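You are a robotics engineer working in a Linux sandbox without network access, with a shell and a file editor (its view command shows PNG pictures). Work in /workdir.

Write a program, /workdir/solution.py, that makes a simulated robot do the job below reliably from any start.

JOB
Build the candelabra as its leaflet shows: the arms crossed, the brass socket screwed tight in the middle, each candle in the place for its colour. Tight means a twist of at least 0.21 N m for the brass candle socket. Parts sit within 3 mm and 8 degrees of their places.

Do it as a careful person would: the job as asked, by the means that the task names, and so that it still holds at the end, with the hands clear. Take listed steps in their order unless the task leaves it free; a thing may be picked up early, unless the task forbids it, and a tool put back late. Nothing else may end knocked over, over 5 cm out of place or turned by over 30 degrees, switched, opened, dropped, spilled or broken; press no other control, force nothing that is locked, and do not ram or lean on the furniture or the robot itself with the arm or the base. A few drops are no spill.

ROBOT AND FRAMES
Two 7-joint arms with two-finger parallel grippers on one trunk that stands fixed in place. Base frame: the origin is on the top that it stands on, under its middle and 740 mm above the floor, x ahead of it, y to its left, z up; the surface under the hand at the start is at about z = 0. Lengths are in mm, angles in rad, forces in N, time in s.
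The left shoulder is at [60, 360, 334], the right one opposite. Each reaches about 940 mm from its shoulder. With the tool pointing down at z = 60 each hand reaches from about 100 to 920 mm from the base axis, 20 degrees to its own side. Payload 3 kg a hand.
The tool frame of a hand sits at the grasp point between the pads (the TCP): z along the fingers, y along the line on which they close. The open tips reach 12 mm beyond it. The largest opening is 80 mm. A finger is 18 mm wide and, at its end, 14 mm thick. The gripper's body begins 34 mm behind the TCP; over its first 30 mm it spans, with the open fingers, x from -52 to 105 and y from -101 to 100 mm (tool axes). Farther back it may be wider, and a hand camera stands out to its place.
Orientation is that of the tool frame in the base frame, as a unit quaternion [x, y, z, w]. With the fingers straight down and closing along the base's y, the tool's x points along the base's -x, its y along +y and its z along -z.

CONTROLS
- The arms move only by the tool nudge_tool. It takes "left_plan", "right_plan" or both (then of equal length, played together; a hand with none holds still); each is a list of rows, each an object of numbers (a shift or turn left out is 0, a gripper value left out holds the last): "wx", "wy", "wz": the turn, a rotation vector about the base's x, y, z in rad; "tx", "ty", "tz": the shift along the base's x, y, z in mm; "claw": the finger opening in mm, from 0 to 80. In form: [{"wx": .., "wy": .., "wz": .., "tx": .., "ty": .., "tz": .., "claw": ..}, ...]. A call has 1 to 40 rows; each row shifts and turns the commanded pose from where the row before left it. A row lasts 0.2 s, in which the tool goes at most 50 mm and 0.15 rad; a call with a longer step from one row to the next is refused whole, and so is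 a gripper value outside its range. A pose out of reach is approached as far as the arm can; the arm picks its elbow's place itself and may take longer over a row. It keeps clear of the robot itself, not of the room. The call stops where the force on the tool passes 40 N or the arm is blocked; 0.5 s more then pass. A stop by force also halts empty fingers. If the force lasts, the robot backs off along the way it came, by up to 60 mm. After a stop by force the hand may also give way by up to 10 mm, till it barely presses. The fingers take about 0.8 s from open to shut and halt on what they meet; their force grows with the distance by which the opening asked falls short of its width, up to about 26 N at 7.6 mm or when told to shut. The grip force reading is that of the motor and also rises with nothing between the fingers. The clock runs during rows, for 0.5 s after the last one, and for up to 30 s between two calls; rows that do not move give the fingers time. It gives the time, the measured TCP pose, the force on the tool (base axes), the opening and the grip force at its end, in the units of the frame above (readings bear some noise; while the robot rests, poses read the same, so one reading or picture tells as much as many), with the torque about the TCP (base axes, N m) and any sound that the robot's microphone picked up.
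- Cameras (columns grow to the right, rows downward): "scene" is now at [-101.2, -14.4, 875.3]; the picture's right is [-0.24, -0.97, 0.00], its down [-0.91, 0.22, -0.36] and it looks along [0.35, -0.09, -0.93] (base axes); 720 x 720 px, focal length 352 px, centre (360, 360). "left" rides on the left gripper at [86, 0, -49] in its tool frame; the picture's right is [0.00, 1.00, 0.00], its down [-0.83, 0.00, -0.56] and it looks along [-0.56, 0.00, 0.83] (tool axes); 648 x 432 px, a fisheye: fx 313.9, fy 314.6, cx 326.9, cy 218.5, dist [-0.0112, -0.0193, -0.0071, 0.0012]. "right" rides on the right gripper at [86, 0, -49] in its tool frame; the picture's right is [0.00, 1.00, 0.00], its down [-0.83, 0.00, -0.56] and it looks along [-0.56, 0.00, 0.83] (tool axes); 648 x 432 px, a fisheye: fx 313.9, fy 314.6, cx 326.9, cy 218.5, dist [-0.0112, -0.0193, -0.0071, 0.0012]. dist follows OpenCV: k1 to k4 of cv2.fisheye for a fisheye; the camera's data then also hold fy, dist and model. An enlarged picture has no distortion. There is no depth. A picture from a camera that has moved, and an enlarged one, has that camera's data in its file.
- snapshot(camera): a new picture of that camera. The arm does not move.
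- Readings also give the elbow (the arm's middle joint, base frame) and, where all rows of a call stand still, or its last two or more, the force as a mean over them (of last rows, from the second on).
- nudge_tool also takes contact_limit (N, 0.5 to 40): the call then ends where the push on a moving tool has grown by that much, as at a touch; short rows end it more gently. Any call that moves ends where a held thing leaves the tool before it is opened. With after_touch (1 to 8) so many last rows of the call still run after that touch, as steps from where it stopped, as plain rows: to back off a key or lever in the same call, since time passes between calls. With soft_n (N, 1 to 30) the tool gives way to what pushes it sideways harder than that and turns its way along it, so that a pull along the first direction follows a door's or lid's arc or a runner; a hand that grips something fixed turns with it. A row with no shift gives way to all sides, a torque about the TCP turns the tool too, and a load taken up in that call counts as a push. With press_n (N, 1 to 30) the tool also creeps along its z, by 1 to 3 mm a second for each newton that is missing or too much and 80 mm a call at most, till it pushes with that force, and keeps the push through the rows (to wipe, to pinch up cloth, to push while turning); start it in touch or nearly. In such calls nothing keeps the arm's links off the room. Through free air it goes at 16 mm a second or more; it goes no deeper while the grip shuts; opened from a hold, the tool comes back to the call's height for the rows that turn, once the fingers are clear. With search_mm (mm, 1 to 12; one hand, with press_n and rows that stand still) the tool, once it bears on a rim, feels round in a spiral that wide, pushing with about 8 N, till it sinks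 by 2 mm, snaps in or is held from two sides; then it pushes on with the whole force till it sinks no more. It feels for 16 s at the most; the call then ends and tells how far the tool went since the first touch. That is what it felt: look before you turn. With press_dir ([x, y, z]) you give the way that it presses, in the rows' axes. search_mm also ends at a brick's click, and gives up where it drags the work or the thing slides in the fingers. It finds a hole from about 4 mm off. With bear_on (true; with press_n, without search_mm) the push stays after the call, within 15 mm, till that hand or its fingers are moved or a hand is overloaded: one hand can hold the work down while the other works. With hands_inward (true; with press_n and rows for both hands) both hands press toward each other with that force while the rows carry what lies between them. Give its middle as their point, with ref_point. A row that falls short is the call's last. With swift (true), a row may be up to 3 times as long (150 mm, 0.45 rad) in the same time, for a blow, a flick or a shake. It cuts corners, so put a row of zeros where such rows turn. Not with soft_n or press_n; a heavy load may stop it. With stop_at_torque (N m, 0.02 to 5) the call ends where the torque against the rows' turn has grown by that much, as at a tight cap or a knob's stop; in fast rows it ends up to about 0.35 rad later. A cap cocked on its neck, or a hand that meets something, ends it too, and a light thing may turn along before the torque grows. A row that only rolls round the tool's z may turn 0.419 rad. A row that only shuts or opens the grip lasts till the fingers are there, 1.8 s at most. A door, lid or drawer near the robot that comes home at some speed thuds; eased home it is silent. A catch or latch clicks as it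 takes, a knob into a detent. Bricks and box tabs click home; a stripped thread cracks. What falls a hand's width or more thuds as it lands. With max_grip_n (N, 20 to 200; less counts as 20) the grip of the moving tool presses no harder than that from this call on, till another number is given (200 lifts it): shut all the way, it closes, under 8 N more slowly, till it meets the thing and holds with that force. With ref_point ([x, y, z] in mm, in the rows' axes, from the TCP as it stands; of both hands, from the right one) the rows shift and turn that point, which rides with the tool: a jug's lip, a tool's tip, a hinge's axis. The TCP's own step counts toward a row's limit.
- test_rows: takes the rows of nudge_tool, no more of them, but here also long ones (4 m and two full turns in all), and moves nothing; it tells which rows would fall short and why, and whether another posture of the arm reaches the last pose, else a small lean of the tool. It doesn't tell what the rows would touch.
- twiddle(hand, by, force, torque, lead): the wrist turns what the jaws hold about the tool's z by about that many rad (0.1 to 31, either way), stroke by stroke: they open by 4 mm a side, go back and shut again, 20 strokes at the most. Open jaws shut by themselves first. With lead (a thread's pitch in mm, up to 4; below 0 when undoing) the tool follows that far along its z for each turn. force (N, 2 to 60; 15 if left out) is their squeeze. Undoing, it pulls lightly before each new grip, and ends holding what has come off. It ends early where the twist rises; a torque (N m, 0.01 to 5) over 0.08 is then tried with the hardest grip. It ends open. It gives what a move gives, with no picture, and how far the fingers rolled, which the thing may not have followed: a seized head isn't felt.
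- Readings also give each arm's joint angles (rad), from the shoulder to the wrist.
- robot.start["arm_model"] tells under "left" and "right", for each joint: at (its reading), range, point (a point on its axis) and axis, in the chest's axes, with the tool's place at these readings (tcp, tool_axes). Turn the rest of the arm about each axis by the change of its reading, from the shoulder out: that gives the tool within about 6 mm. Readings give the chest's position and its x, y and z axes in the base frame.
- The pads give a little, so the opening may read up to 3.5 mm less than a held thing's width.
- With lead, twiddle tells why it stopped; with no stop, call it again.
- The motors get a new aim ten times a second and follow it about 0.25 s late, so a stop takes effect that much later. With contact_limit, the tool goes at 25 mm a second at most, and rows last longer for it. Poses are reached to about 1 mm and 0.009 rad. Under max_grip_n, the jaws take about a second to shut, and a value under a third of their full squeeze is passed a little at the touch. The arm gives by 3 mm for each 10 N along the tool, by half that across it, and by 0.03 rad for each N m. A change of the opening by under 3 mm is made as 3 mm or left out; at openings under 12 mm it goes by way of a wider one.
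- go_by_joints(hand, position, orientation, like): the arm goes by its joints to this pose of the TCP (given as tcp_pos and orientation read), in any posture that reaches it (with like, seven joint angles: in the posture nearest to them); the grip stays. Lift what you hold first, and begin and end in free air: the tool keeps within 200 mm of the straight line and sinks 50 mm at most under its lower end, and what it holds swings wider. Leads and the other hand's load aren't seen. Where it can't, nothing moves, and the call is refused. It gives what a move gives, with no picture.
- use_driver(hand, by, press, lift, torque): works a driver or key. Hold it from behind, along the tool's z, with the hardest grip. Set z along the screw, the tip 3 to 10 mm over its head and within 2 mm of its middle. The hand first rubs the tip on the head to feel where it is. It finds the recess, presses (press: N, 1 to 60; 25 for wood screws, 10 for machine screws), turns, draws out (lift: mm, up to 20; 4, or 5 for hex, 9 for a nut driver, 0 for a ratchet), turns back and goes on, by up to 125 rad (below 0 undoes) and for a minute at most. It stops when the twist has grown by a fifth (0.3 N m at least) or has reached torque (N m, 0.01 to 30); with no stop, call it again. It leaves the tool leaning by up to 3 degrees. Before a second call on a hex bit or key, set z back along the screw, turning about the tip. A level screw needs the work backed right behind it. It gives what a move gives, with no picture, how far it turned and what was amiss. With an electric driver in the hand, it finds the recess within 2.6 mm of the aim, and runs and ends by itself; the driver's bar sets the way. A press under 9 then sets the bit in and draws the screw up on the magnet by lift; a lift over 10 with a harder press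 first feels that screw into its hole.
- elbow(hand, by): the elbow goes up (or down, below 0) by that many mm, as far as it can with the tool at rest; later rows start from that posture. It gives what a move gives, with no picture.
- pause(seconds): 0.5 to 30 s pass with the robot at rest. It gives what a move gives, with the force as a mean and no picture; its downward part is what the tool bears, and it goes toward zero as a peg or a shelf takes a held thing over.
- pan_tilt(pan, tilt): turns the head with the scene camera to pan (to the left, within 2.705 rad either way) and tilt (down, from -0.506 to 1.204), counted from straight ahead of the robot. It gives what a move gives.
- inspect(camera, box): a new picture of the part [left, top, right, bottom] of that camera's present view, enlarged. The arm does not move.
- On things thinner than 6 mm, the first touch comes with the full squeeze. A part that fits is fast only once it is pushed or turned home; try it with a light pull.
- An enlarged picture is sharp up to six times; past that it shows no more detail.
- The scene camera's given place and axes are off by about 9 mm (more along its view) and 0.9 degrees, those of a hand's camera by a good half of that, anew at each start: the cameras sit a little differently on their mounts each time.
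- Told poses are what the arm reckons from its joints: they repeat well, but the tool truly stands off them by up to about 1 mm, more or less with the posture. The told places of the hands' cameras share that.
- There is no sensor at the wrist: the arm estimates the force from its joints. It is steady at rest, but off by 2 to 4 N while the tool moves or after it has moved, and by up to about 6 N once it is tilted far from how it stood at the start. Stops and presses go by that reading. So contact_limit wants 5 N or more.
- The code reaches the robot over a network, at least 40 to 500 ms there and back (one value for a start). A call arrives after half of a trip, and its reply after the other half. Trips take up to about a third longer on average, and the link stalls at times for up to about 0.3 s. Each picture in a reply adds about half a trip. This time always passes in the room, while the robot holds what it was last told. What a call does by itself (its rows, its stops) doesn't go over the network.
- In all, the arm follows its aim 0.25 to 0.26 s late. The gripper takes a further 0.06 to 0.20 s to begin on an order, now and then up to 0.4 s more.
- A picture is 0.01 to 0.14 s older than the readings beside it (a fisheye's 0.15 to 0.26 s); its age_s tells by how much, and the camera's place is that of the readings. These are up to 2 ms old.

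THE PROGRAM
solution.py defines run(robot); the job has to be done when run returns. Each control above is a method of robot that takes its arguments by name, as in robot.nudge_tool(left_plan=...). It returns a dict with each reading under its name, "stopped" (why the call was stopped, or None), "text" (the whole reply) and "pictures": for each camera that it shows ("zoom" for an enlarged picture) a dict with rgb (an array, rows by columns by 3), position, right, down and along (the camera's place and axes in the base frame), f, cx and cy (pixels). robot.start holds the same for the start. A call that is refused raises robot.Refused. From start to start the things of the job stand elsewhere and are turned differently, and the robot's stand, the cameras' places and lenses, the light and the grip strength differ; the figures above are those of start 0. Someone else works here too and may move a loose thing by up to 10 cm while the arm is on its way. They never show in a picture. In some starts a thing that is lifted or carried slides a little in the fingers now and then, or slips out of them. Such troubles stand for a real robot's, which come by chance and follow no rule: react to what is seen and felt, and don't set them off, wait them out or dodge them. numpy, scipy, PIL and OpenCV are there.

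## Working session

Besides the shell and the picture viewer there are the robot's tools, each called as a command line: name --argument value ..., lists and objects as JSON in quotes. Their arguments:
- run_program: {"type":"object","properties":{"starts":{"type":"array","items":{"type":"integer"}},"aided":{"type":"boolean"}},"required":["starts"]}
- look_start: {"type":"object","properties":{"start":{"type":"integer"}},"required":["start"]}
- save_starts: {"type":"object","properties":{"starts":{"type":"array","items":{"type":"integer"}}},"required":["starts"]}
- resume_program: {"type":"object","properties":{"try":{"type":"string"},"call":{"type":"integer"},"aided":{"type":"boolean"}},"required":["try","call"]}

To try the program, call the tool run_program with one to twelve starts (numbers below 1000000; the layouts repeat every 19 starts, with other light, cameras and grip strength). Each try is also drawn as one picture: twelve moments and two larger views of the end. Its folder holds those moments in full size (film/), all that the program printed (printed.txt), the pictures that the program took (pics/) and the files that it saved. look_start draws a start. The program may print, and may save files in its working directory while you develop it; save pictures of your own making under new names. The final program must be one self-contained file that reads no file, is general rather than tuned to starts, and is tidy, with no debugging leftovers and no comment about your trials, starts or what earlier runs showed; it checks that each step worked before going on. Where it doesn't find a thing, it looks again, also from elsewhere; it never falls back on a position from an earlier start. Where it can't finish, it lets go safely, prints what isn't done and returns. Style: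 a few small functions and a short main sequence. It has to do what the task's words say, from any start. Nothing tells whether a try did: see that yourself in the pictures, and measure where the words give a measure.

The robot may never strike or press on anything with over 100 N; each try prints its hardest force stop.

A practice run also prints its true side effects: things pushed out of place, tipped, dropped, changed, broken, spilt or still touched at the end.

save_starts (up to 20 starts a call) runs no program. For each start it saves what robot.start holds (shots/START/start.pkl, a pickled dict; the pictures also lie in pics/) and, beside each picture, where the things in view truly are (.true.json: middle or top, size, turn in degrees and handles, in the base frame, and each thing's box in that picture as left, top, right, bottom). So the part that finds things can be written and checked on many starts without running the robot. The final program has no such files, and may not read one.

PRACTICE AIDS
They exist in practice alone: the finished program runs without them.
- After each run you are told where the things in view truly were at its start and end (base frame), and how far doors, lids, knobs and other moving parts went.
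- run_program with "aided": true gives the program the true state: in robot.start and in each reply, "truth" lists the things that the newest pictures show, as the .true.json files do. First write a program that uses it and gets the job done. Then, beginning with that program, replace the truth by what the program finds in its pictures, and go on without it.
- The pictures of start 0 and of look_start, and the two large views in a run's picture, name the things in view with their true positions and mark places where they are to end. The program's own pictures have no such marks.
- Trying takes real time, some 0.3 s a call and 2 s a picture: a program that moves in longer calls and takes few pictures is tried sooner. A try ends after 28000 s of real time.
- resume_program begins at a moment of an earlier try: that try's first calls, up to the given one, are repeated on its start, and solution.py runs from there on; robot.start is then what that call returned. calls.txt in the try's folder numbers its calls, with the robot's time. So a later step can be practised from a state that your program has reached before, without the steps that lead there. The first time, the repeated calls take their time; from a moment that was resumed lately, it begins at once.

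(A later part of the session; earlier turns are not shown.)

View /workdir/runs/002_start0/pics/001_zoom.png

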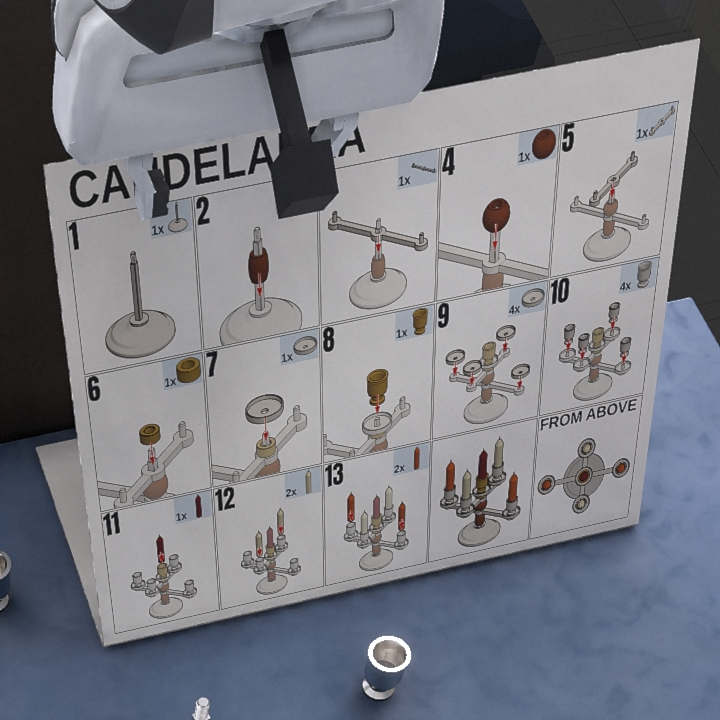

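View /workdir/runs/002_start0/pics/002_zoom.png

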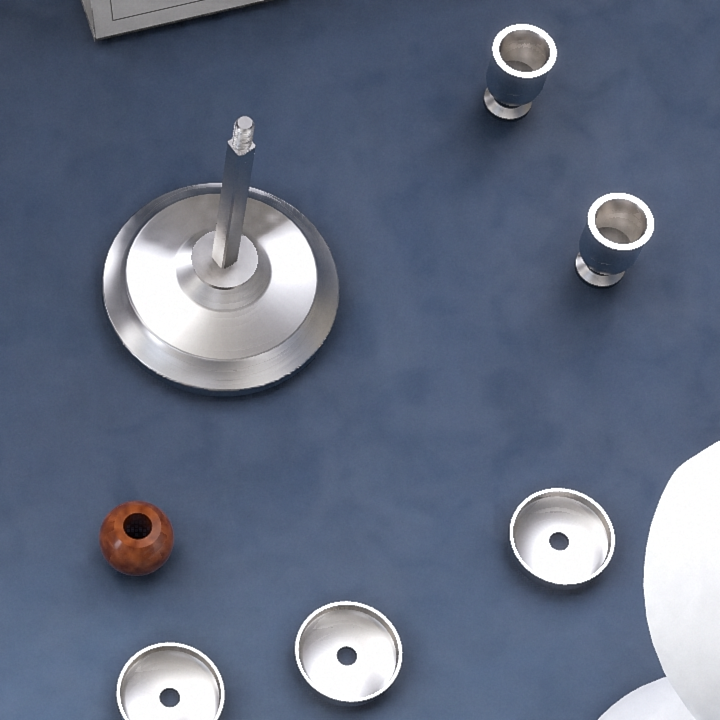

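View /workdir/runs/002_start0/pics/003_zoom.png

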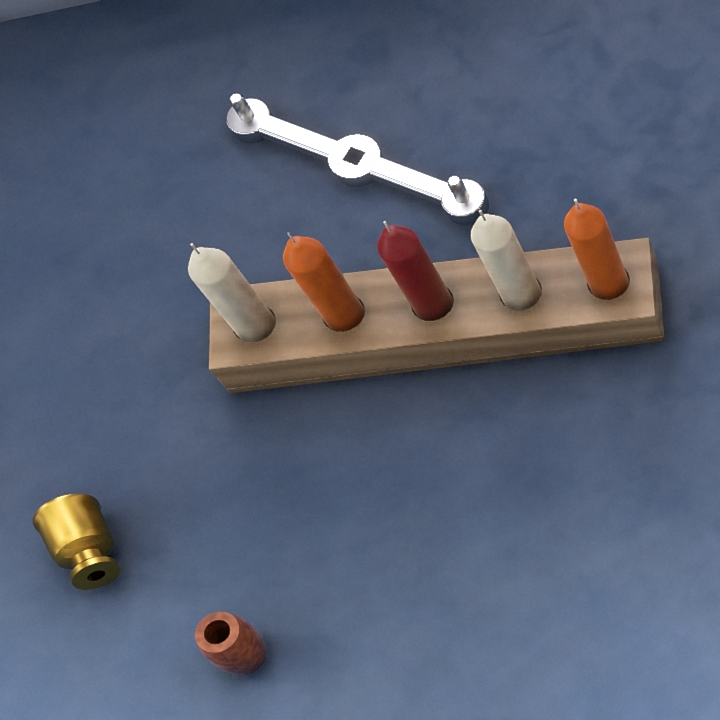

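View /workdir/runs/002_start0/film.png

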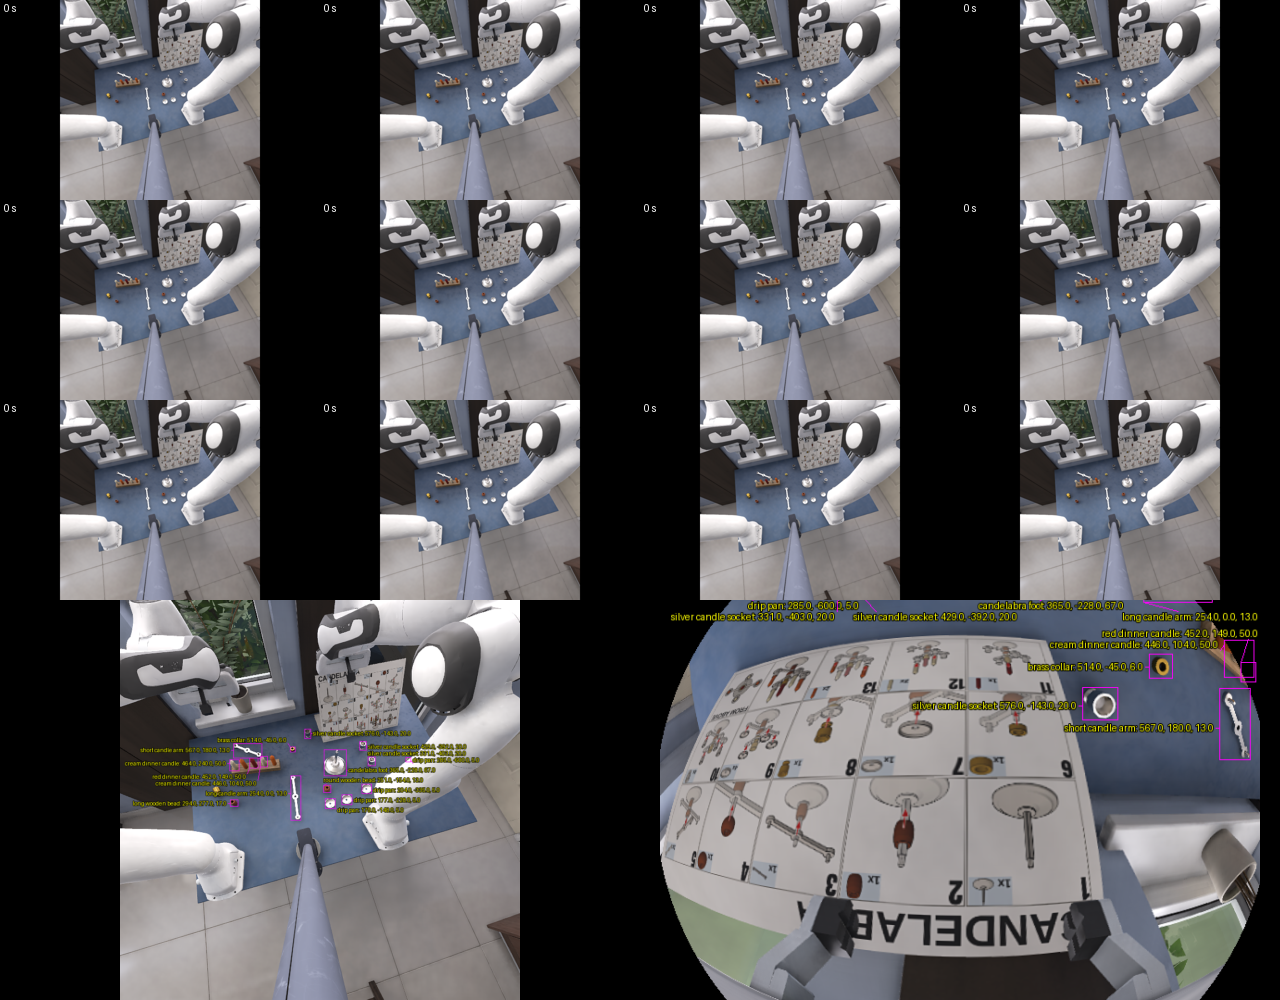

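```bash
cd /workdir; cat > solution.py <<'E'
import numpy as np, time, os
def run(robot):
    s=robot.start
    print(os.getcwd(), os.cpu_count())
    L=np.array(s['left_tcp_pos']);R=np.array(s['right_tcp_pos'])
    def rows(d,n): return [dict(tx=d[0]/n,ty=d[1]/n,tz=d[2]/n)]*n
    t=time.time()
    r=robot.nudge_tool(left_plan=rows([0,0,450-L[2]],6),right_plan=rows([0,0,450-R[2]],6))
    print(time.time()-t, r['text'], list(r['pictures']) if 'pictures' in r else None, list(r))
    L=np.array(r['left_tcp_pos']);R=np.array(r['right_tcp_pos'])
    t=time.time()
    r=robot.nudge_tool(left_plan=rows(np.array([150,780,450])-L,25),right_plan=rows(np.array([150,-780,450])-R,25))
    print(time.time()-t, r['text'])
    r=robot.pan_tilt(pan=0,tilt=1.0)
    print(time.time()-t, r['text'], list(r['pictures']))
    t=time.time()
    r=robot.snapshot(camera='scene')
    print(time.time()-t, r['text'], list(r['pictures']))
    for x in (330,430):
      for y in (180,280):
        t=time.time()
        r=robot.inspect(camera="scene", box=[x,y,x+120,y+120])
        print(time.time()-t)
    r=robot.test_rows(left_plan=[dict(tx=900)])
    print(r)
E
```

```text
(no output)
```

run_program --starts '[0,3,7,13]'

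```text
start 0: the program ran to its end; ended at 9 s after 9 calls; force stops 0; side effects: none; picture: runs/003_start0/film.png
truly, at the start (base frame, mm): candelabra foot middle [365.0, -228.0, 67.0], turned -72.0 degrees; long wooden bead middle [294.0, 277.0, 17.0], turned -40.0 degrees; long candle arm middle [254.0, 0.0, 13.0], turned -6.0 degrees; round wooden bead middle [251.0, -154.0, 13.0], turned 72.0 degrees; short candle arm middle [567.0, 180.0, 13.0], turned -128.0 degrees; brass collar middle [514.0, -45.0, 6.0], turned -167.0 degrees; drip pan middle [179.0, -148.0, 5.0], turned 23.0 degrees; drip pan middle [204.0, -335.0, 5.0], turned 81.0 degrees; silver candle socket middle [576.0, -143.0, 20.0], turned 11.0 degrees; drip pan middle [285.0, -600.0, 5.0], turned 72.0 degrees; silver candle socket middle [429.0, -392.0, 20.0], turned -42.0 degrees; silver candle socket middle [331.0, -403.0, 20.0], turned 121.0 degrees; drip pan middle [177.0, -228.0, 5.0], turned -89.0 degrees; red dinner candle middle [452.0, 149.0, 50.0], turned -97.0 degrees; cream dinner candle middle [464.0, 240.0, 50.0], turned -97.0 degrees; cream dinner candle middle [446.0, 104.0, 50.0], turned -97.0 degrees
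truly, at the end (base frame, mm): candelabra foot middle [365.0, -228.0, 67.0], turned -72.0 degrees; long wooden bead middle [294.0, 277.0, 17.0], turned -40.0 degrees; long candle arm middle [254.0, 0.0, 13.0], turned -6.0 degrees; round wooden bead middle [251.0, -154.0, 13.0], turned 72.0 degrees; short candle arm middle [567.0, 180.0, 13.0], turned -128.0 degrees; brass collar middle [514.0, -45.0, 6.0], turned -167.0 degrees; drip pan middle [179.0, -148.0, 5.0], turned 23.0 degrees; drip pan middle [204.0, -335.0, 5.0], turned 81.0 degrees; silver candle socket middle [576.0, -143.0, 20.0], turned 11.0 degrees; drip pan middle [285.0, -600.0, 5.0], turned 72.0 degrees; silver candle socket middle [429.0, -392.0, 20.0], turned -42.0 degrees; drip pan middle [86.0, -488.0, 5.0], turned 18.0 degrees; silver candle socket middle [331.0, -403.0, 20.0], turned 121.0 degrees; drip pan middle [177.0, -228.0, 5.0], turned -89.0 degrees; silver candle socket middle [220.0, -441.0, 20.0], turned 13.0 degrees; red dinner candle middle [452.0, 149.0, 50.0], turned -97.0 degrees
left_finger_force', 'left_joint angles', 'left_elbow', 'right_tcp_pos', 'right_orientation', 'right_ft_force', 'right_wrist_torque', 'right_finger_gap', 'right_finger_force', 'right_joint angles', 'right_elbow', "left joints allow a turn about the tool's z of", "right joints allow a turn about the tool's z of", 'chest position', 'chest axes', 'head pan, tilt', 'pictures']
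3.6329636573791504 time: 7.3
left_tcp_pos: [149.5, 779.8, 450.3]
left_orientation: [0.001, 1.0, -0.002, 0.001]
left_ft_force: [2.3, -0.1, -0.4]
left_wrist_torque: [-0.01, 0.33, -0.12]
left_finger_gap: 79.9
left_finger_force: 0.0
left_joint angles: [-0.084, -0.829, -0.906, 2.147, -0.616, 1.587, -0.805]
left_elbow: [-143.0, 408.1, 585.1]
right_tcp_pos: [149.9, -779.1, 449.7]
right_orientation: [0.0, 1.0, 0.001, 0.001]
right_ft_force: [-0.7, -1.3, 1.2]
right_wrist_torque: [0.17, -0.11, 0.06]
right_finger_gap: 79.9
right_finger_force: 0.0
right_joint angles: [-0.3, -0.668, -0.806, 2.171, -0.463, 1.482, -0.941]
right_elbow: [-102.1, -372.1, 618.0]
left joints allow a turn about the tool's z of: [3.316, -3.316]
right joints allow a turn about the tool's z of: [3.316, -3.316]
chest position: [0.2, -0.1, 334.1]
chest axes: [[1.0, 0.0, 0.0], [0.0, 1.0, 0.0], [0.0, 0.0, 1.0]]
head pan, tilt: [-0.241, 1.201]
4.69551420211792 time: 8.5
left_tcp_pos: [149.7, 779.4, 450.2]
left_orientation: [0.0, 1.0, 0.0, 0.0]
left_ft_force: [2.1, 0.1, -0.3]
left_wrist_torque: [-0.02, 0.31, -0.16]
left_finger_gap: 79.9
left_finger_force: 0.1
left_joint angles: [-0.086, -0.831, -0.902, 2.15, -0.618, 1.585, -0.801]
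left_elbow: [-144.0, 408.0, 585.0]
right_tcp_pos: [150.2, -778.7, 449.8]
right_orientation: [0.0, 1.0, 0.0, 0.0]
right_ft_force: [-0.9, -1.3, 1.2]
right_wrist_torque: [0.19, -0.12, 0.08]
right_finger_gap: 79.9
right_finger_force: 0.0
right_joint angles: [-0.3, -0.668, -0.803, 2.173, -0.464, 1.48, -0.939]
right_elbow: [-101.9, -372.0, 617.1]
chest position: [0.2, -0.1, 334.1]
chest axes: [[1.0, 0.0, 0.0], [0.0, 1.0, 0.0], [0.0, 0.0, 1.0]]
head pan, tilt: [0.0, 1.0] []
1.0595221519470215 taken ['scene']
0.917489767074585
0.9449896812438965
0.6951761245727539
0.6805179119110107
{'stopped': None, 'text': 'left hand would fall short: row 1 (row 1: the arm is stretched; short by 391.0 mm and 0.0 rad; no clear posture reaches the last pose from here)', 'left hand would fall short': 'row 1 (row 1: the arm is stretched; short by 391.0 mm and 0.0 rad; no clear posture reaches the last pose from here)', 'pictures': {}}

start 3: the program ran to its end; ended at 9 s after 9 calls; force stops 0; side effects: none; picture: runs/003_start3/film.png
truly, at the start (base frame, mm): candelabra foot middle [220.0, 60.0, 67.0], turned 41.0 degrees; long wooden bead middle [568.0, 483.0, 17.0], turned -45.0 degrees; long candle arm middle [167.0, 333.0, 13.0], turned -100.0 degrees; round wooden bead middle [623.0, 391.0, 13.0], turned 2.0 degrees; short candle arm middle [288.0, 239.0, 13.0], turned 57.0 degrees; brass collar middle [374.0, 447.0, 6.0], turned 157.0 degrees; drip pan middle [336.0, -378.0, 5.0], turned 172.0 degrees; drip pan middle [348.0, -37.0, 5.0], turned 154.0 degrees; silver candle socket middle [423.0, 8.0, 20.0], turned -30.0 degrees; drip pan middle [518.0, 63.0, 5.0], turned -38.0 degrees; silver candle socket middle [363.0, -218.0, 20.0], turned 36.0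 degrees; drip pan middle [147.0, -100.0, 5.0], turned 179.0 degrees; silver candle socket middle [213.0, -297.0, 20.0], turned 75.0 degrees; drip pan middle [109.0, -233.0, 5.0], turned -85.0 degrees; silver candle socket middle [460.0, -253.0, 20.0], turned -161.0 degrees; red dinner candle middle [459.0, 307.0, 50.0], turned -88.0 degrees
truly, at the end (base frame, mm): candelabra foot middle [220.0, 60.0, 67.0], turned 41.0 degrees; long wooden bead middle [568.0, 483.0, 17.0], turned -45.0 degrees; long candle arm middle [167.0, 333.0, 13.0], turned -100.0 degrees; round wooden bead middle [623.0, 391.0, 13.0], turned 2.0 degrees; short candle arm middle [288.0, 239.0, 13.0], turned 57.0 degrees; brass collar middle [374.0, 447.0, 6.0], turned 157.0 degrees; drip pan middle [336.0, -378.0, 5.0], turned 172.0 degrees; drip pan middle [348.0, -37.0, 5.0], turned 154.0 degrees; silver candle socket middle [423.0, 8.0, 20.0], turned -30.0 degrees; drip pan middle [518.0, 63.0, 5.0], turned -38.0 degrees; silver candle socket middle [363.0, -218.0, 20.0], turned 36.0 degrees; drip pan middle [147.0, -100.0, 5.0], turned 179.0 degrees; silver candle socket middle [213.0, -297.0, 20.0], turned 75.0 degrees; drip pan middle [109.0, -233.0, 5.0], turned -85.0 degrees; silver candle socket middle [460.0, -253.0, 20.0], turned -161.0 degrees; red dinner candle middle [459.0, 307.0, 50.0], turned -88.0 degrees
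gap', 'left_finger_force', 'left_joint angles', 'left_elbow', 'right_tcp_pos', 'right_orientation', 'right_ft_force', 'right_wrist_torque', 'right_finger_gap', 'right_finger_force', 'right_joint angles', 'right_elbow', "left joints allow a turn about the tool's z of", "right joints allow a turn about the tool's z of", 'chest position', 'chest axes', 'head pan, tilt', 'pictures']
3.613286256790161 time: 7.5
left_tcp_pos: [150.2, 779.9, 449.8]
left_orientation: [0.0, 1.0, 0.0, 0.0]
left_ft_force: [0.1, 3.0, 1.4]
left_wrist_torque: [-0.3, -0.18, 0.19]
left_finger_gap: 79.9
left_finger_force: 0.0
left_joint angles: [-0.44, -0.586, -0.719, 2.176, -0.377, 1.44, -1.019]
left_elbow: [-74.9, 356.9, 632.0]
right_tcp_pos: [150.7, -778.9, 450.1]
right_orientation: [-0.001, 1.0, 0.001, 0.0]
right_ft_force: [-1.0, -0.1, 0.9]
right_wrist_torque: [-0.12, 0.02, 0.0]
right_finger_gap: 79.9
right_finger_force: 0.0
right_joint angles: [-0.024, -0.883, -0.92, 2.143, -0.663, 1.621, -0.759]
right_elbow: [-154.0, -420.2, 573.1]
left joints allow a turn about the tool's z of: [3.316, -3.316]
right joints allow a turn about the tool's z of: [3.316, -3.316]
chest position: [0.0, -0.1, 333.9]
chest axes: [[1.0, 0.0, 0.0], [0.0, 1.0, 0.0], [0.0, 0.0, 1.0]]
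head pan, tilt: [0.119, 1.115]
4.7320356369018555 time: 8.6
left_tcp_pos: [150.2, 779.8, 449.8]
left_orientation: [0.0, 1.0, 0.0, 0.0]
left_ft_force: [0.1, 2.8, 1.4]
left_wrist_torque: [-0.3, -0.18, 0.19]
left_finger_gap: 79.9
left_finger_force: 0.0
left_joint angles: [-0.442, -0.588, -0.719, 2.178, -0.377, 1.44, -1.019]
left_elbow: [-74.7, 356.0, 631.2]
right_tcp_pos: [151.2, -778.9, 450.1]
right_orientation: [-0.001, 1.0, 0.0, 0.0]
right_ft_force: [-0.9, -0.1, 0.8]
right_wrist_torque: [-0.11, 0.04, 0.0]
right_finger_gap: 79.9
right_finger_force: 0.1
right_joint angles: [-0.024, -0.883, -0.92, 2.143, -0.663, 1.621, -0.759]
right_elbow: [-154.0, -420.2, 573.1]
chest position: [0.0, -0.1, 333.9]
chest axes: [[1.0, 0.0, 0.0], [0.0, 1.0, 0.0], [0.0, 0.0, 1.0]]
head pan, tilt: [-0.002, 1.0] []
1.2635858058929443 taken ['scene']
0.9181139469146729
0.8502256870269775
0.8657195568084717
0.7864325046539307
{'stopped': None, 'text': 'left hand would fall short: row 1 (row 1: the arm is stretched; short by 393.0 mm and 0.0 rad; no clear posture reaches the last pose from here)', 'left hand would fall short': 'row 1 (row 1: the arm is stretched; short by 393.0 mm and 0.0 rad; no clear posture reaches the last pose from here)', 'pictures': {}}

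start 7: the program ran to its end; ended at 13 s after 9 calls; force stops 0; side effects: none; picture: runs/003_start7/film.png
truly, at the start (base frame, mm): candelabra foot middle [365.0, 103.0, 67.0], turned 117.0 degrees; long wooden bead middle [399.0, -33.0, 17.0], turned 132.0 degrees; long candle arm middle [56.0, 178.0, 13.0], turned 138.0 degrees; round wooden bead middle [415.0, 500.0, 13.0], turned 94.0 degrees; short candle arm middle [243.0, 331.0, 13.0], turned -96.0 degrees; brass collar middle [486.0, 72.0, 6.0], turned -79.0 degrees; drip pan middle [123.0, -80.0, 5.0], turned -88.0 degrees; drip pan middle [413.0, -370.0, 5.0], turned -53.0 degrees; silver candle socket middle [474.0, -12.0, 20.0], turned -84.0 degrees; drip pan middle [150.0, -260.0, 5.0], turned 99.0 degrees; silver candle socket middle [321.0, -141.0, 20.0], turned 19.0 degrees; drip pan middle [314.0, -412.0, 5.0], turned 6.0 degrees; silver candle socket middle [332.0, -235.0, 20.0], turned -146.0 degrees; drip pan middle [266.0, -47.0, 5.0], turned -70.0 degrees; silver candle socket middle [338.0, -321.0, 20.0], turned 105.0 degrees; red dinner candle middle [500.0, 339.0, 50.0], turned -92.0 degrees
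truly, at the end (base frame, mm): candelabra foot middle [365.0, 103.0, 67.0], turned 117.0 degrees; long wooden bead middle [399.0, -33.0, 17.0], turned 132.0 degrees; long candle arm middle [56.0, 178.0, 13.0], turned 138.0 degrees; round wooden bead middle [415.0, 500.0, 13.0], turned 94.0 degrees; short candle arm middle [243.0, 331.0, 13.0], turned -96.0 degrees; brass collar middle [486.0, 72.0, 6.0], turned -79.0 degrees; drip pan middle [123.0, -80.0, 5.0], turned -88.0 degrees; drip pan middle [413.0, -370.0, 5.0], turned -53.0 degrees; silver candle socket middle [474.0, -12.0, 20.0], turned -84.0 degrees; drip pan middle [150.0, -260.0, 5.0], turned 99.0 degrees; silver candle socket middle [321.0, -141.0, 20.0], turned 19.0 degrees; drip pan middle [314.0, -412.0, 5.0], turned 6.0 degrees; silver candle socket middle [332.0, -235.0, 20.0], turned -146.0 degrees; drip pan middle [266.0, -47.0, 5.0], turned -70.0 degrees; silver candle socket middle [338.0, -321.0, 20.0], turned 105.0 degrees; red dinner candle middle [500.0, 339.0, 50.0], turned -92.0 degrees
eft_finger_gap', 'left_finger_force', 'left_joint angles', 'left_elbow', 'right_tcp_pos', 'right_orientation', 'right_ft_force', 'right_wrist_torque', 'right_finger_gap', 'right_finger_force', 'right_joint angles', 'right_elbow', "left joints allow a turn about the tool's z of", "right joints allow a turn about the tool's z of", 'chest position', 'chest axes', 'head pan, tilt', 'pictures']
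3.2025187015533447 time: 7.9
left_tcp_pos: [149.3, 780.3, 450.1]
left_orientation: [0.0, 1.0, 0.0, 0.0]
left_ft_force: [1.1, -1.5, 0.2]
left_wrist_torque: [0.46, 0.02, 0.06]
left_finger_gap: 79.9
left_finger_force: 0.1
left_joint angles: [-0.508, -0.559, -0.675, 2.18, -0.342, 1.424, -1.052]
left_elbow: [-63.9, 350.0, 636.0]
right_tcp_pos: [149.0, -778.2, 449.3]
right_orientation: [0.0, 1.0, 0.001, 0.0]
right_ft_force: [1.9, 2.1, 2.2]
right_wrist_torque: [-0.12, 0.35, -0.19]
right_finger_gap: 79.9
right_finger_force: 0.0
right_joint angles: [0.248, -1.196, -0.93, 2.108, -0.892, 1.866, -0.555]
right_elbow: [-190.9, -492.0, 496.0]
left joints allow a turn about the tool's z of: [3.316, -3.491]
right joints allow a turn about the tool's z of: [3.142, -3.316]
chest position: [-0.1, -0.1, 334.0]
chest axes: [[1.0, 0.0, 0.0], [0.0, 1.0, 0.0], [0.0, 0.0, 1.0]]
head pan, tilt: [0.089, 1.187]
4.446179151535034 time: 9.4
left_tcp_pos: [149.4, 780.2, 450.1]
left_orientation: [0.0, 1.0, 0.001, 0.0]
left_ft_force: [1.1, -1.5, 0.2]
left_wrist_torque: [0.46, 0.01, 0.05]
left_finger_gap: 79.9
left_finger_force: 0.0
left_joint angles: [-0.508, -0.56, -0.675, 2.18, -0.342, 1.424, -1.052]
left_elbow: [-63.9, 350.0, 636.0]
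right_tcp_pos: [149.3, -778.2, 449.6]
right_orientation: [0.0, 1.0, 0.0, 0.0]
right_ft_force: [1.9, 2.1, 2.1]
right_wrist_torque: [-0.13, 0.34, -0.2]
right_finger_gap: 79.9
right_finger_force: 0.1
right_joint angles: [0.248, -1.194, -0.93, 2.11, -0.892, 1.864, -0.555]
right_elbow: [-190.9, -492.0, 496.0]
chest position: [-0.1, -0.1, 334.0]
chest axes: [[1.0, 0.0, 0.0], [0.0, 1.0, 0.0], [0.0, 0.0, 1.0]]
head pan, tilt: [0.0, 1.0] []
1.305778980255127 taken ['scene']
0.9862432479858398
1.0247864723205566
1.067460060119629
0.9274017810821533
{'stopped': None, 'text': 'left hand would fall short: row 1 (row 1: the arm is stretched; short by 391.0 mm and 0.0 rad; no clear posture reaches the last pose from here)', 'left hand would fall short': 'row 1 (row 1: the arm is stretched; short by 391.0 mm and 0.0 rad; no clear posture reaches the last pose from here)', 'pictures': {}}

start 13: the program ran to its end; ended at 12 s after 9 calls; force stops 0; side effects: none; picture: runs/003_start13/film.png
truly, at the start (base frame, mm): candelabra foot middle [145.0, -104.0, 67.0], turned -73.0 degrees; long wooden bead middle [490.0, -91.0, 17.0], turned -73.0 degrees; long candle arm middle [270.0, 119.0, 13.0], turned -90.0 degrees; round wooden bead middle [289.0, -61.0, 13.0], turned -107.0 degrees; short candle arm middle [315.0, 130.0, 13.0], turned -90.0 degrees; brass collar middle [403.0, 49.0, 6.0], turned -131.0 degrees; drip pan middle [413.0, -162.0, 5.0], turned -165.0 degrees; drip pan middle [252.0, -394.0, 5.0], turned 49.0 degrees; silver candle socket middle [350.0, -304.0, 20.0], turned 91.0 degrees; drip pan middle [215.0, -579.0, 5.0], turned -5.0 degrees; silver candle socket middle [386.0, -229.0, 20.0], turned 152.0 degrees; drip pan middle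 [199.0, -484.0, 5.0], turned 43.0 degrees; silver candle socket middle [368.0, -436.0, 20.0], turned 177.0 degrees; drip pan middle [333.0, -155.0, 5.0], turned 47.0 degrees; silver candle socket middle [296.0, -631.0, 20.0], turned -136.0 degrees; red dinner candle middle [506.0, 140.0, 50.0], turned -71.0 degrees
truly, at the end (base frame, mm): candelabra foot middle [145.0, -104.0, 67.0], turned -73.0 degrees; long wooden bead middle [490.0, -91.0, 17.0], turned -73.0 degrees; long candle arm middle [270.0, 119.0, 13.0], turned -90.0 degrees; round wooden bead middle [289.0, -61.0, 13.0], turned -107.0 degrees; short candle arm middle [315.0, 130.0, 13.0], turned -90.0 degrees; brass collar middle [403.0, 49.0, 6.0], turned -131.0 degrees; drip pan middle [413.0, -162.0, 5.0], turned -165.0 degrees; drip pan middle [252.0, -394.0, 5.0], turned 49.0 degrees; silver candle socket middle [350.0, -304.0, 20.0], turned 91.0 degrees; drip pan middle [215.0, -579.0, 5.0], turned -5.0 degrees; silver candle socket middle [386.0, -229.0, 20.0], turned 152.0 degrees; drip pan middle [199.0, -484.0, 5.0], turned 43.0 degrees; silver candle socket middle [368.0, -436.0, 20.0], turned 177.0 degrees; drip pan middle [333.0, -155.0, 5.0], turned 47.0 degrees; silver candle socket middle [296.0, -631.0, 20.0], turned -136.0 degrees; red dinner candle middle [506.0, 140.0, 50.0], turned -71.0 degrees
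eft_finger_force', 'left_joint angles', 'left_elbow', 'right_tcp_pos', 'right_orientation', 'right_ft_force', 'right_wrist_torque', 'right_finger_gap', 'right_finger_force', 'right_joint angles', 'right_elbow', "left joints allow a turn about the tool's z of", "right joints allow a turn about the tool's z of", 'chest position', 'chest axes', 'head pan, tilt', 'pictures']
3.799858331680298 time: 7.8
left_tcp_pos: [150.1, 780.4, 450.1]
left_orientation: [0.001, 1.0, -0.002, 0.001]
left_ft_force: [-0.2, -0.7, 0.1]
left_wrist_torque: [-0.16, -0.17, -0.1]
left_finger_gap: 79.9
left_finger_force: 0.1
left_joint angles: [0.115, -1.028, -0.944, 2.121, -0.777, 1.73, -0.661]
left_elbow: [-175.9, 455.0, 538.9]
right_tcp_pos: [149.7, -780.2, 449.9]
right_orientation: [0.0, 1.0, 0.001, 0.001]
right_ft_force: [0.8, 0.5, 0.1]
right_wrist_torque: [0.2, 0.09, -0.11]
right_finger_gap: 79.9
right_finger_force: 0.0
right_joint angles: [-0.204, -0.728, -0.857, 2.161, -0.525, 1.518, -0.885]
right_elbow: [-119.0, -386.0, 606.0]
left joints allow a turn about the tool's z of: [3.316, -3.142]
right joints allow a turn about the tool's z of: [3.316, -3.316]
chest position: [-0.0, 0.2, 334.0]
chest axes: [[1.0, 0.0, 0.0], [0.0, 1.0, 0.0], [0.0, 0.0, 1.0]]
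head pan, tilt: [-0.29, 1.045]
5.041825532913208 time: 9.3
left_tcp_pos: [150.8, 780.3, 449.7]
left_orientation: [0.0, 1.0, 0.0, 0.0]
left_ft_force: [-0.2, -0.8, 0.1]
left_wrist_torque: [-0.12, -0.23, -0.04]
left_finger_gap: 79.9
left_finger_force: 0.2
left_joint angles: [0.115, -1.028, -0.944, 2.124, -0.778, 1.728, -0.658]
left_elbow: [-176.0, 454.1, 538.9]
right_tcp_pos: [149.7, -780.0, 450.1]
right_orientation: [0.001, 1.0, 0.0, 0.001]
right_ft_force: [0.4, 0.1, 0.0]
right_wrist_torque: [0.26, 0.06, -0.08]
right_finger_gap: 79.9
right_finger_force: 0.1
right_joint angles: [-0.206, -0.73, -0.855, 2.162, -0.527, 1.518, -0.883]
right_elbow: [-119.0, -386.0, 606.0]
chest position: [-0.0, 0.2, 334.0]
chest axes: [[1.0, 0.0, 0.0], [0.0, 1.0, 0.0], [0.0, 0.0, 1.0]]
head pan, tilt: [0.0, 1.0] []
1.0806059837341309 taken ['scene']
1.17881178855896
1.1257648468017578
0.8411269187927246
0.9392106533050537
{'stopped': None, 'text': 'left hand would fall short: row 1 (row 1: the arm is stretched; short by 394.0 mm and 0.0 rad; no clear posture reaches the last pose from here)', 'left hand would fall short': 'row 1 (row 1: the arm is stretched; short by 394.0 mm and 0.0 rad; no clear posture reaches the last pose from here)', 'pictures': {}}
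```

```bash
cd /workdir; head -c 1500 runs/003_start0/printed.txt; echo; ls runs/003_start0/pics runs/003_start0; cat runs/003_start0/calls.txt; python3 - <<'E'
import cv2,glob,numpy as np
ims=[cv2.imread(sorted(glob.glob(f'runs/003_start{i}/pics/*scene.png'))[-1]) for i in (0,3,7,13)]
cv2.imwrite('dev/a.png',np.vstack([np.hstack(ims[:2]),np.hstack(ims[2:])]))
E
```

```text
/workdir/runs/003_start0 2
1.355003833770752 time: 1.8
left_tcp_pos: [521.9, 184.1, 449.7]
left_orientation: [0.0, 1.0, 0.0, 0.0]
left_ft_force: [1.0, -0.8, -1.4]
left_wrist_torque: [-0.08, 0.08, -0.23]
left_finger_gap: 79.9
left_finger_force: 0.1
left_joint angles: [0.25, -0.216, 0.103, 2.007, 0.023, 1.349, 0.346]
left_elbow: [70.1, 349.1, 659.9]
right_tcp_pos: [592.2, -301.6, 449.9]
right_orientation: [0.0, 1.0, 0.0, 0.001]
right_ft_force: [0.4, -1.5, 1.2]
right_wrist_torque: [0.25, 0.1, 0.0]
right_finger_gap: 79.9
right_finger_force: 0.0
right_joint angles: [0.075, -0.089, 0.033, 1.869, 0.003, 1.36, 0.106]
right_elbow: [114.0, -353.0, 656.2]
left joints allow a turn about the tool's z of: [4.014, -1.745]
right joints allow a turn about the tool's z of: [1.92, -3.665]
chest position: [0.2, -0.1, 334.1]
chest axes: [[1.0, 0.0, 0.0], [0.0, 1.0, 0.0], [0.0, 0.0, 1.0]]
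head pan, tilt: [-0.241, 1.201] [] ['stopped', 'text', 'time', 'left_tcp_pos', 'left_orientation', 'left_ft_force', 'left_wrist_torque', 'left_finger_gap', 'left_finger_force', 'left_joint angles', 'left_elbow', 'right_tcp_pos', 'right_orientation', 'right_ft_force', 'right_wrist_torque', 'right_finger_gap', 'right_finger_force', 'right_joint angles', 'right_elbow', "left joints allow a turn about the tool's z of", "right joints allow a turn about the tool's z of", 'chest position', 'chest axes', 'head pan, tilt', 'pictures']
3.6329636573791504 time: 7.3
left_tcp_pos: [149.5, 779.8, 450.3]
left_orientation: [0.00
runs/003_start0:
calls.txt
film
film.png
pics
printed.txt
solution.py

runs/003_start0/pics:
000_left.json
000_left.png
000_right.json
000_right.png
000_scene.json
000_scene.png
005_scene.json
005_scene.png
006_zoom.json
006_zoom.png
007_zoom.json
007_zoom.png
008_zoom.json
008_zoom.png
009_zoom.json
009_zoom.png
1 1.8 s nudge_tool
2 7.3 s nudge_tool
3 8.5 s pan_tilt
4 8.6 s snapshot
5 8.7 s inspect
6 8.8 s inspect
7 8.9 s inspect
8 9.0 s inspect
9 9.1 s test_rows
```

View /workdir/dev/a.png

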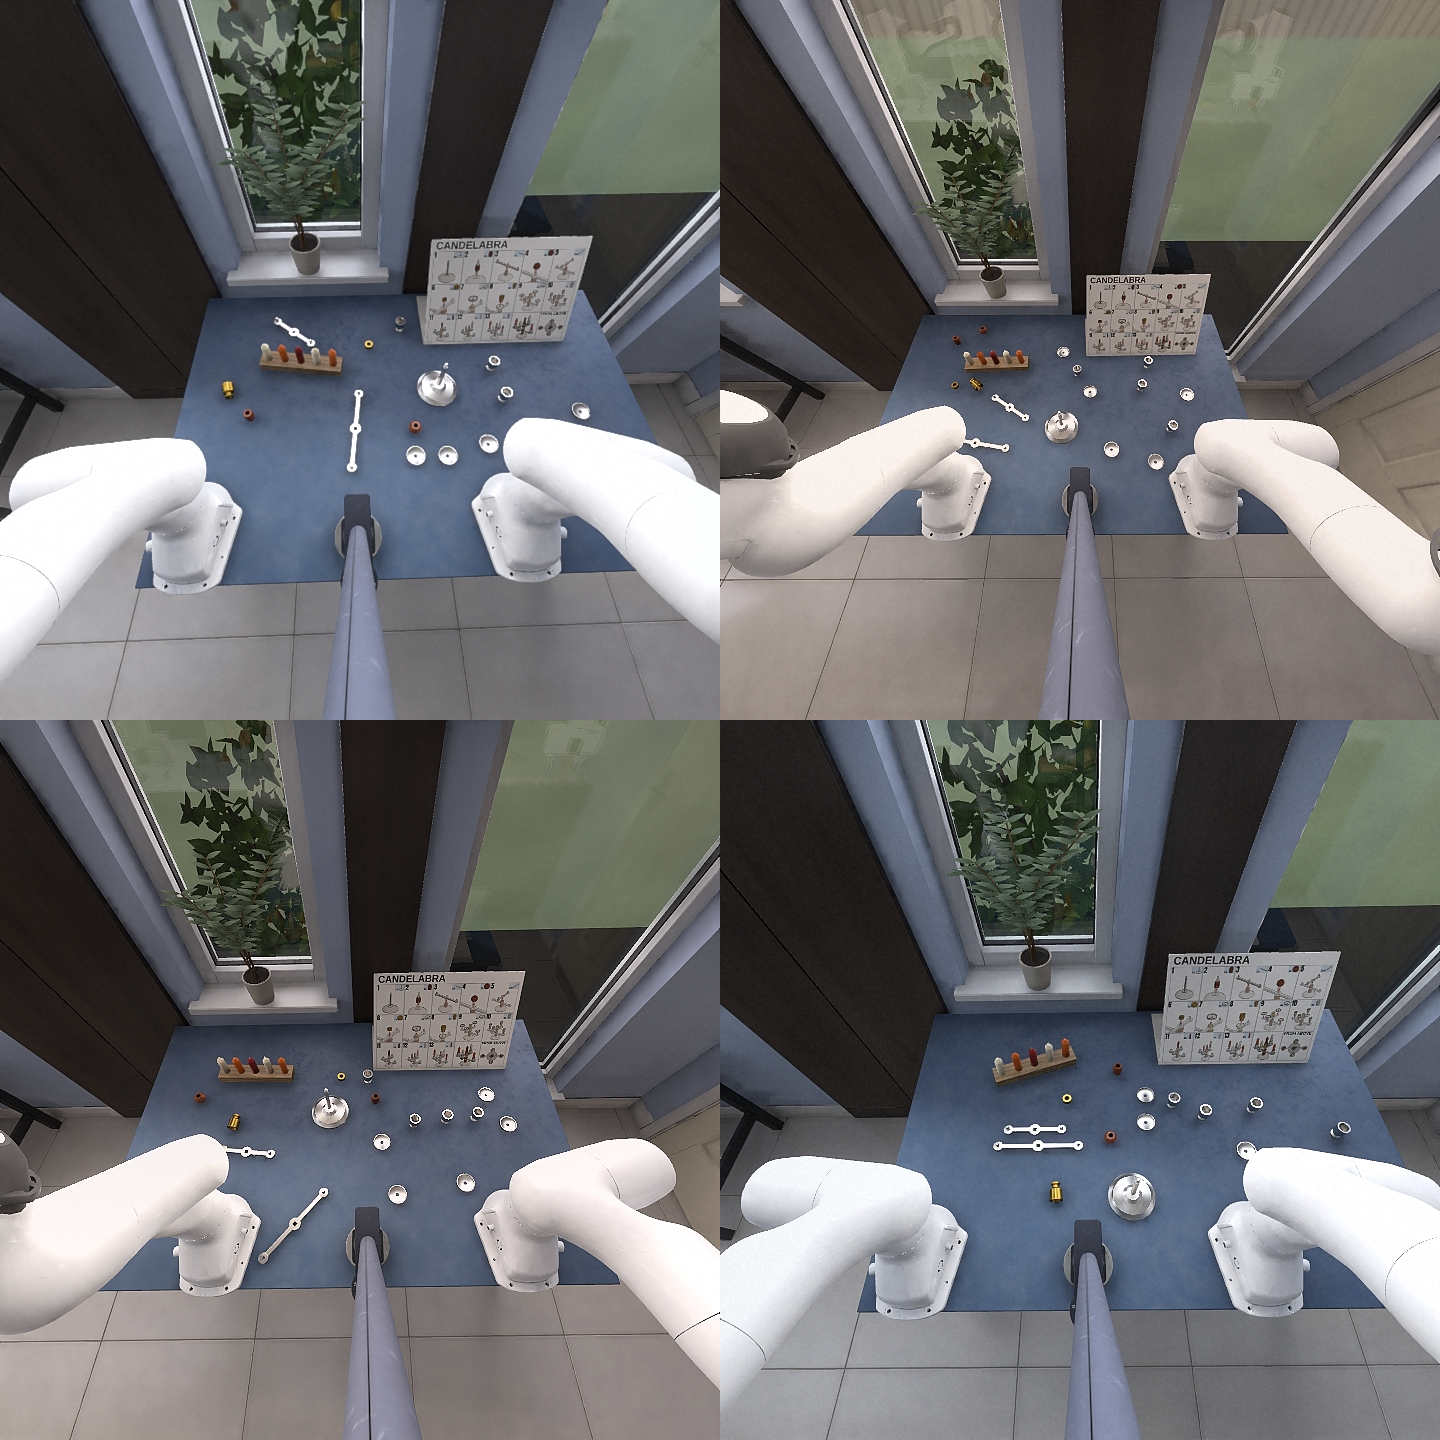

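```bash
cd /workdir; python3 - <<'E'
import cv2,glob,numpy as np
ims=[cv2.imread(f'runs/003_start{i}/pics/{k}_zoom.png') for i,k in ((0,'009'),(3,'007'),(7,'009'),(13,'009'))]
ims=[im[:480] for im in ims]
cv2.imwrite('dev/a.png',np.vstack([np.hstack(ims[:2]),np.hstack(ims[2:])]))
E
```

```text
(no output)
```

View /workdir/dev/a.png

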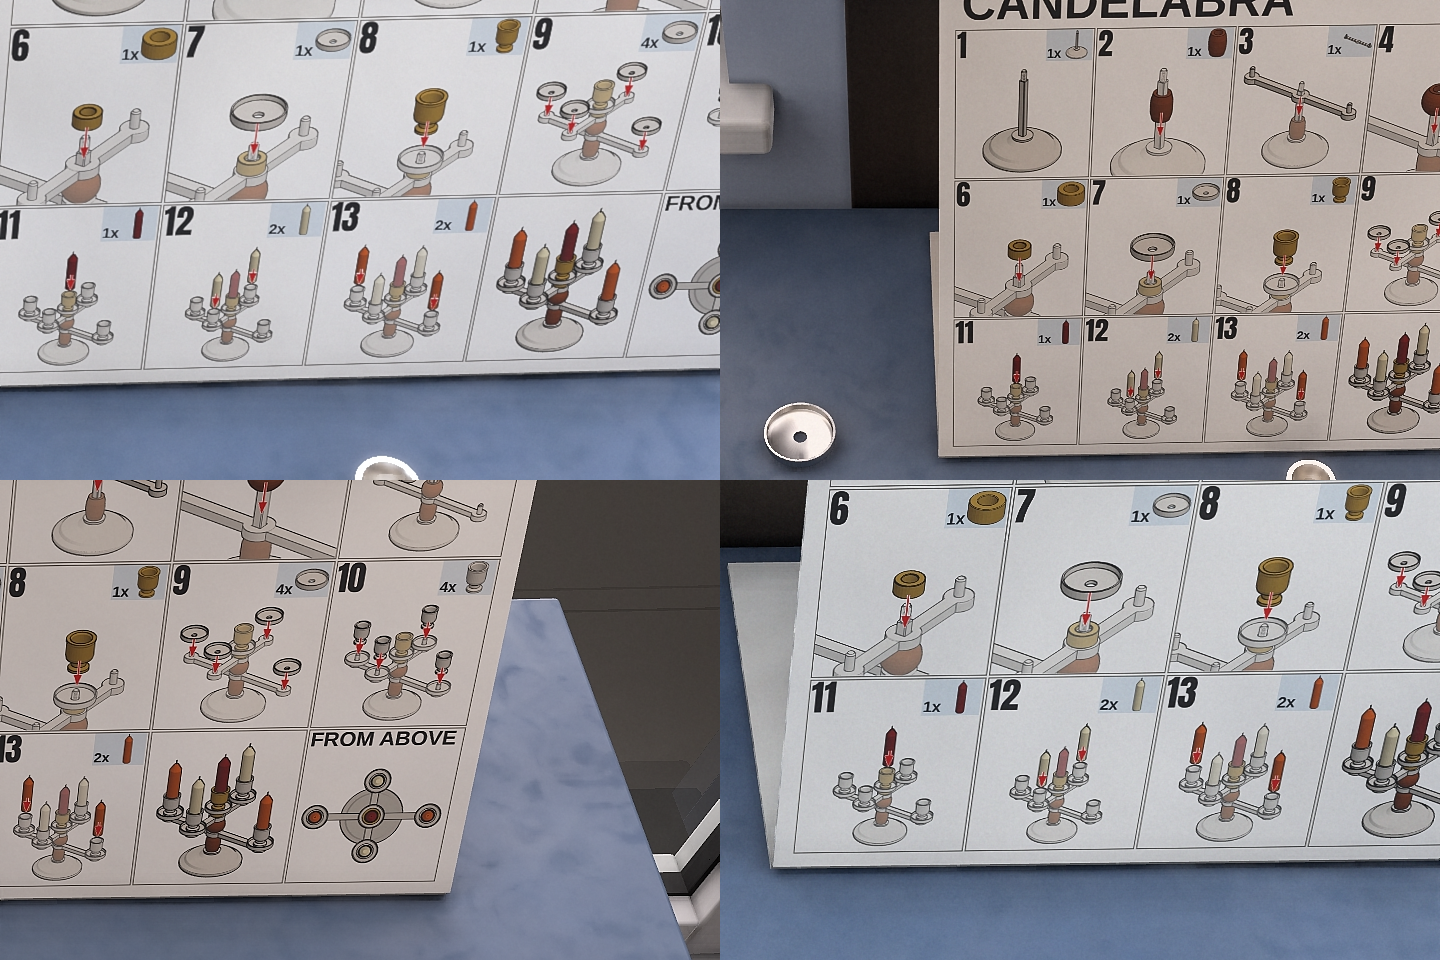

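```bash
cd /workdir; cat > dev/ex.py <<'E'
"""helpers for exploration runs"""
import numpy as np, pickle, cv2, time
from scipy.spatial.transform import Rotation as Rot
DOWN=np.array([[-1.,0,0],[0,1,0],[0,0,-1]])
def ori(h,tilt=0.):
    return Rot.from_euler('z',h).as_matrix()@Rot.from_euler('y',-tilt).as_matrix()@DOWN
def project(p,X):
    X=np.atleast_2d(X)-p['position']
    c=np.stack([X@p['right'],X@p['down'],X@p['along']],1)
    if p.get('model')=='fisheye':
        r=np.hypot(c[:,0],c[:,1]);th=np.arctan2(r,c[:,2]);k=p['dist']
        d=th*(1+k[0]*th**2+k[1]*th**4+k[2]*th**6+k[3]*th**8)/np.maximum(r,1e-9)
        return np.stack([p['cx']+p['f']*c[:,0]*d,p['cy']+p['fy']*c[:,1]*d],1)
    return np.stack([p['cx']+p['f']*c[:,0]/c[:,2],p['cy']+p['f']*c[:,1]/c[:,2]],1)
class Ex:
    def __init__(s,robot):
        s.robot=robot;s.r=dict(robot.start);s.log=[];s.out=open('log.txt','w');s.n=0
        s.fish={h:robot.start['pictures'][h] for h in('left','right')} if robot.start.get('pictures') else {}
    def say(s,*a): print(*a,file=s.out,flush=True)
    def call(s,name,**k):
        r=getattr(s.robot,name)(**k);s.n+=1
        if 'time' in r: s.r=r
        return r
    def pose(s,h): return np.array(s.r[h+'_tcp_pos']),Rot.from_quat(s.r[h+'_orientation']).as_matrix()
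    def heading(s,h):
        R=s.pose(h)[1];y=R[:,1];return np.arctan2(-y[0],y[1])
    def go(s,h,p,R=None,claw=None,step=40,via=None,hold=0,**k):
        p0,R0=s.pose(h);R=R0 if R is None else R
        w=Rot.from_matrix(R@R0.T).as_rotvec();d=np.array(p)-p0
        n=int(max(1,np.ceil(np.linalg.norm(d)/step),np.ceil(np.linalg.norm(w)/.14)))
        row=dict(zip(('tx','ty','tz','wx','wy','wz'),map(float,np.r_[d,w]/n)))
        if claw is not None: row['claw']=claw
        rows=[row]*n+[{'tx':0}]*hold
        for i in range(0,len(rows),40):
            r=s.call('nudge_tool',**{h+'_plan':rows[i:i+40]},**k)
            if r['stopped']: s.say('STOP',r['stopped']);break
        p1,R1=s.pose(h)
        s.say(s.n,h,'go',np.round(p,1),'err',np.round(p1-p,2),np.round(Rot.from_matrix(R1@R.T).as_rotvec(),4),'F',r[h+'_ft_force'],'gap',r[h+'_finger_gap'],r[h+'_finger_force'],'q',r[h+'_joint angles'])
        return r
    def nominal(s,h):
        p,R=s.pose(h);c=dict(f=313.9,fy=314.6,cx=326.9,cy=218.5,dist=[-0.0112,-0.0193,-0.0071,0.0012],model='fisheye')
        c.update(s.fish.get(h,{}))
        c.update(position=p+R@[86,0,-49],right=R@[0,1,0],down=R@[-.8268,0,-.5625],along=R@[-.5625,0,.8268]);return c
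    def zoom(s,h,X,half,tag=''):
        c=s.nominal(h);u=project(c,X)[0];d=np.linalg.norm(np.array(X)-c['position']);k=max(54,half*c['f']/d)
        u=np.clip(u,k,[648-k,432-k])
        r=s.call('inspect',camera=h,box=[int(u[0]-k),int(u[1]-k),int(u[0]+k),int(u[1]+k)])
        return s.keep(r['pictures']['zoom'],h,tag,X)
    def snap(s,h,tag=''):
        return s.keep(s.call('snapshot',camera=h)['pictures'][h],h,tag,None)
    def keep(s,p,h,tag,X):
        s.log.append(dict(pic=p,hand=h,tag=tag,X=X,r={k:v for k,v in s.r.items() if k not in('pictures','text')}));return p
    def save(s): pickle.dump(s.log,open('log.pkl','wb'))
E
cat > solution.py <<'E'
import sys; sys.path.insert(0,'/workdir/dev')
from ex import *
def run(robot):
    e=Ex(robot)
    e.go('right',[592,-301,450]); e.go('right',[300,-600,400])
    e.go('left',[400,184,300])
    things=[('lbead',[294,277,17],25,90),('brass',[362,355,15],40,90),('larm_hub',[254,0,6],25,90),('larm_end',[353.5,-10.5,12],25,90),('collar',[514,-45,6],22,90),('rbead',[251,-154,13],25,170),('pan',[179,-148,5],32,170),('stem',[365,-228,120],25,170),('foot',[365,-228,20],70,170),('candle',[452,149,70],45,130)]
    for name,X,half,z in things:
        a=np.arctan2(X[1]-360,X[0]-60)
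        for h,back,dz in ((a-1.2,-50,0),(a,40,0),(a+1.2,-50,40),(a+1.2,70,0)):
            p=np.array([X[0]-back*np.cos(h),X[1]-back*np.sin(h),z+dz])
            p0,R0=e.pose('left')
            if np.linalg.norm(p0[:2]-p[:2])>10 and h==a-1.2:
                e.go('left',[p0[0],p0[1],max(p0[2],180)]); e.go('left',[p[0],p[1],max(p[2],180)],ori(h))
            if name in('lbead','brass','larm_hub','larm_end','collar'): p[2]=max(p[2],100)
            e.go('left',p,ori(h),hold=1)
            e.zoom('left',X,half,name)
        e.snap('left',name+'_full')
    e.save()
E
```

```text
(no output)
```

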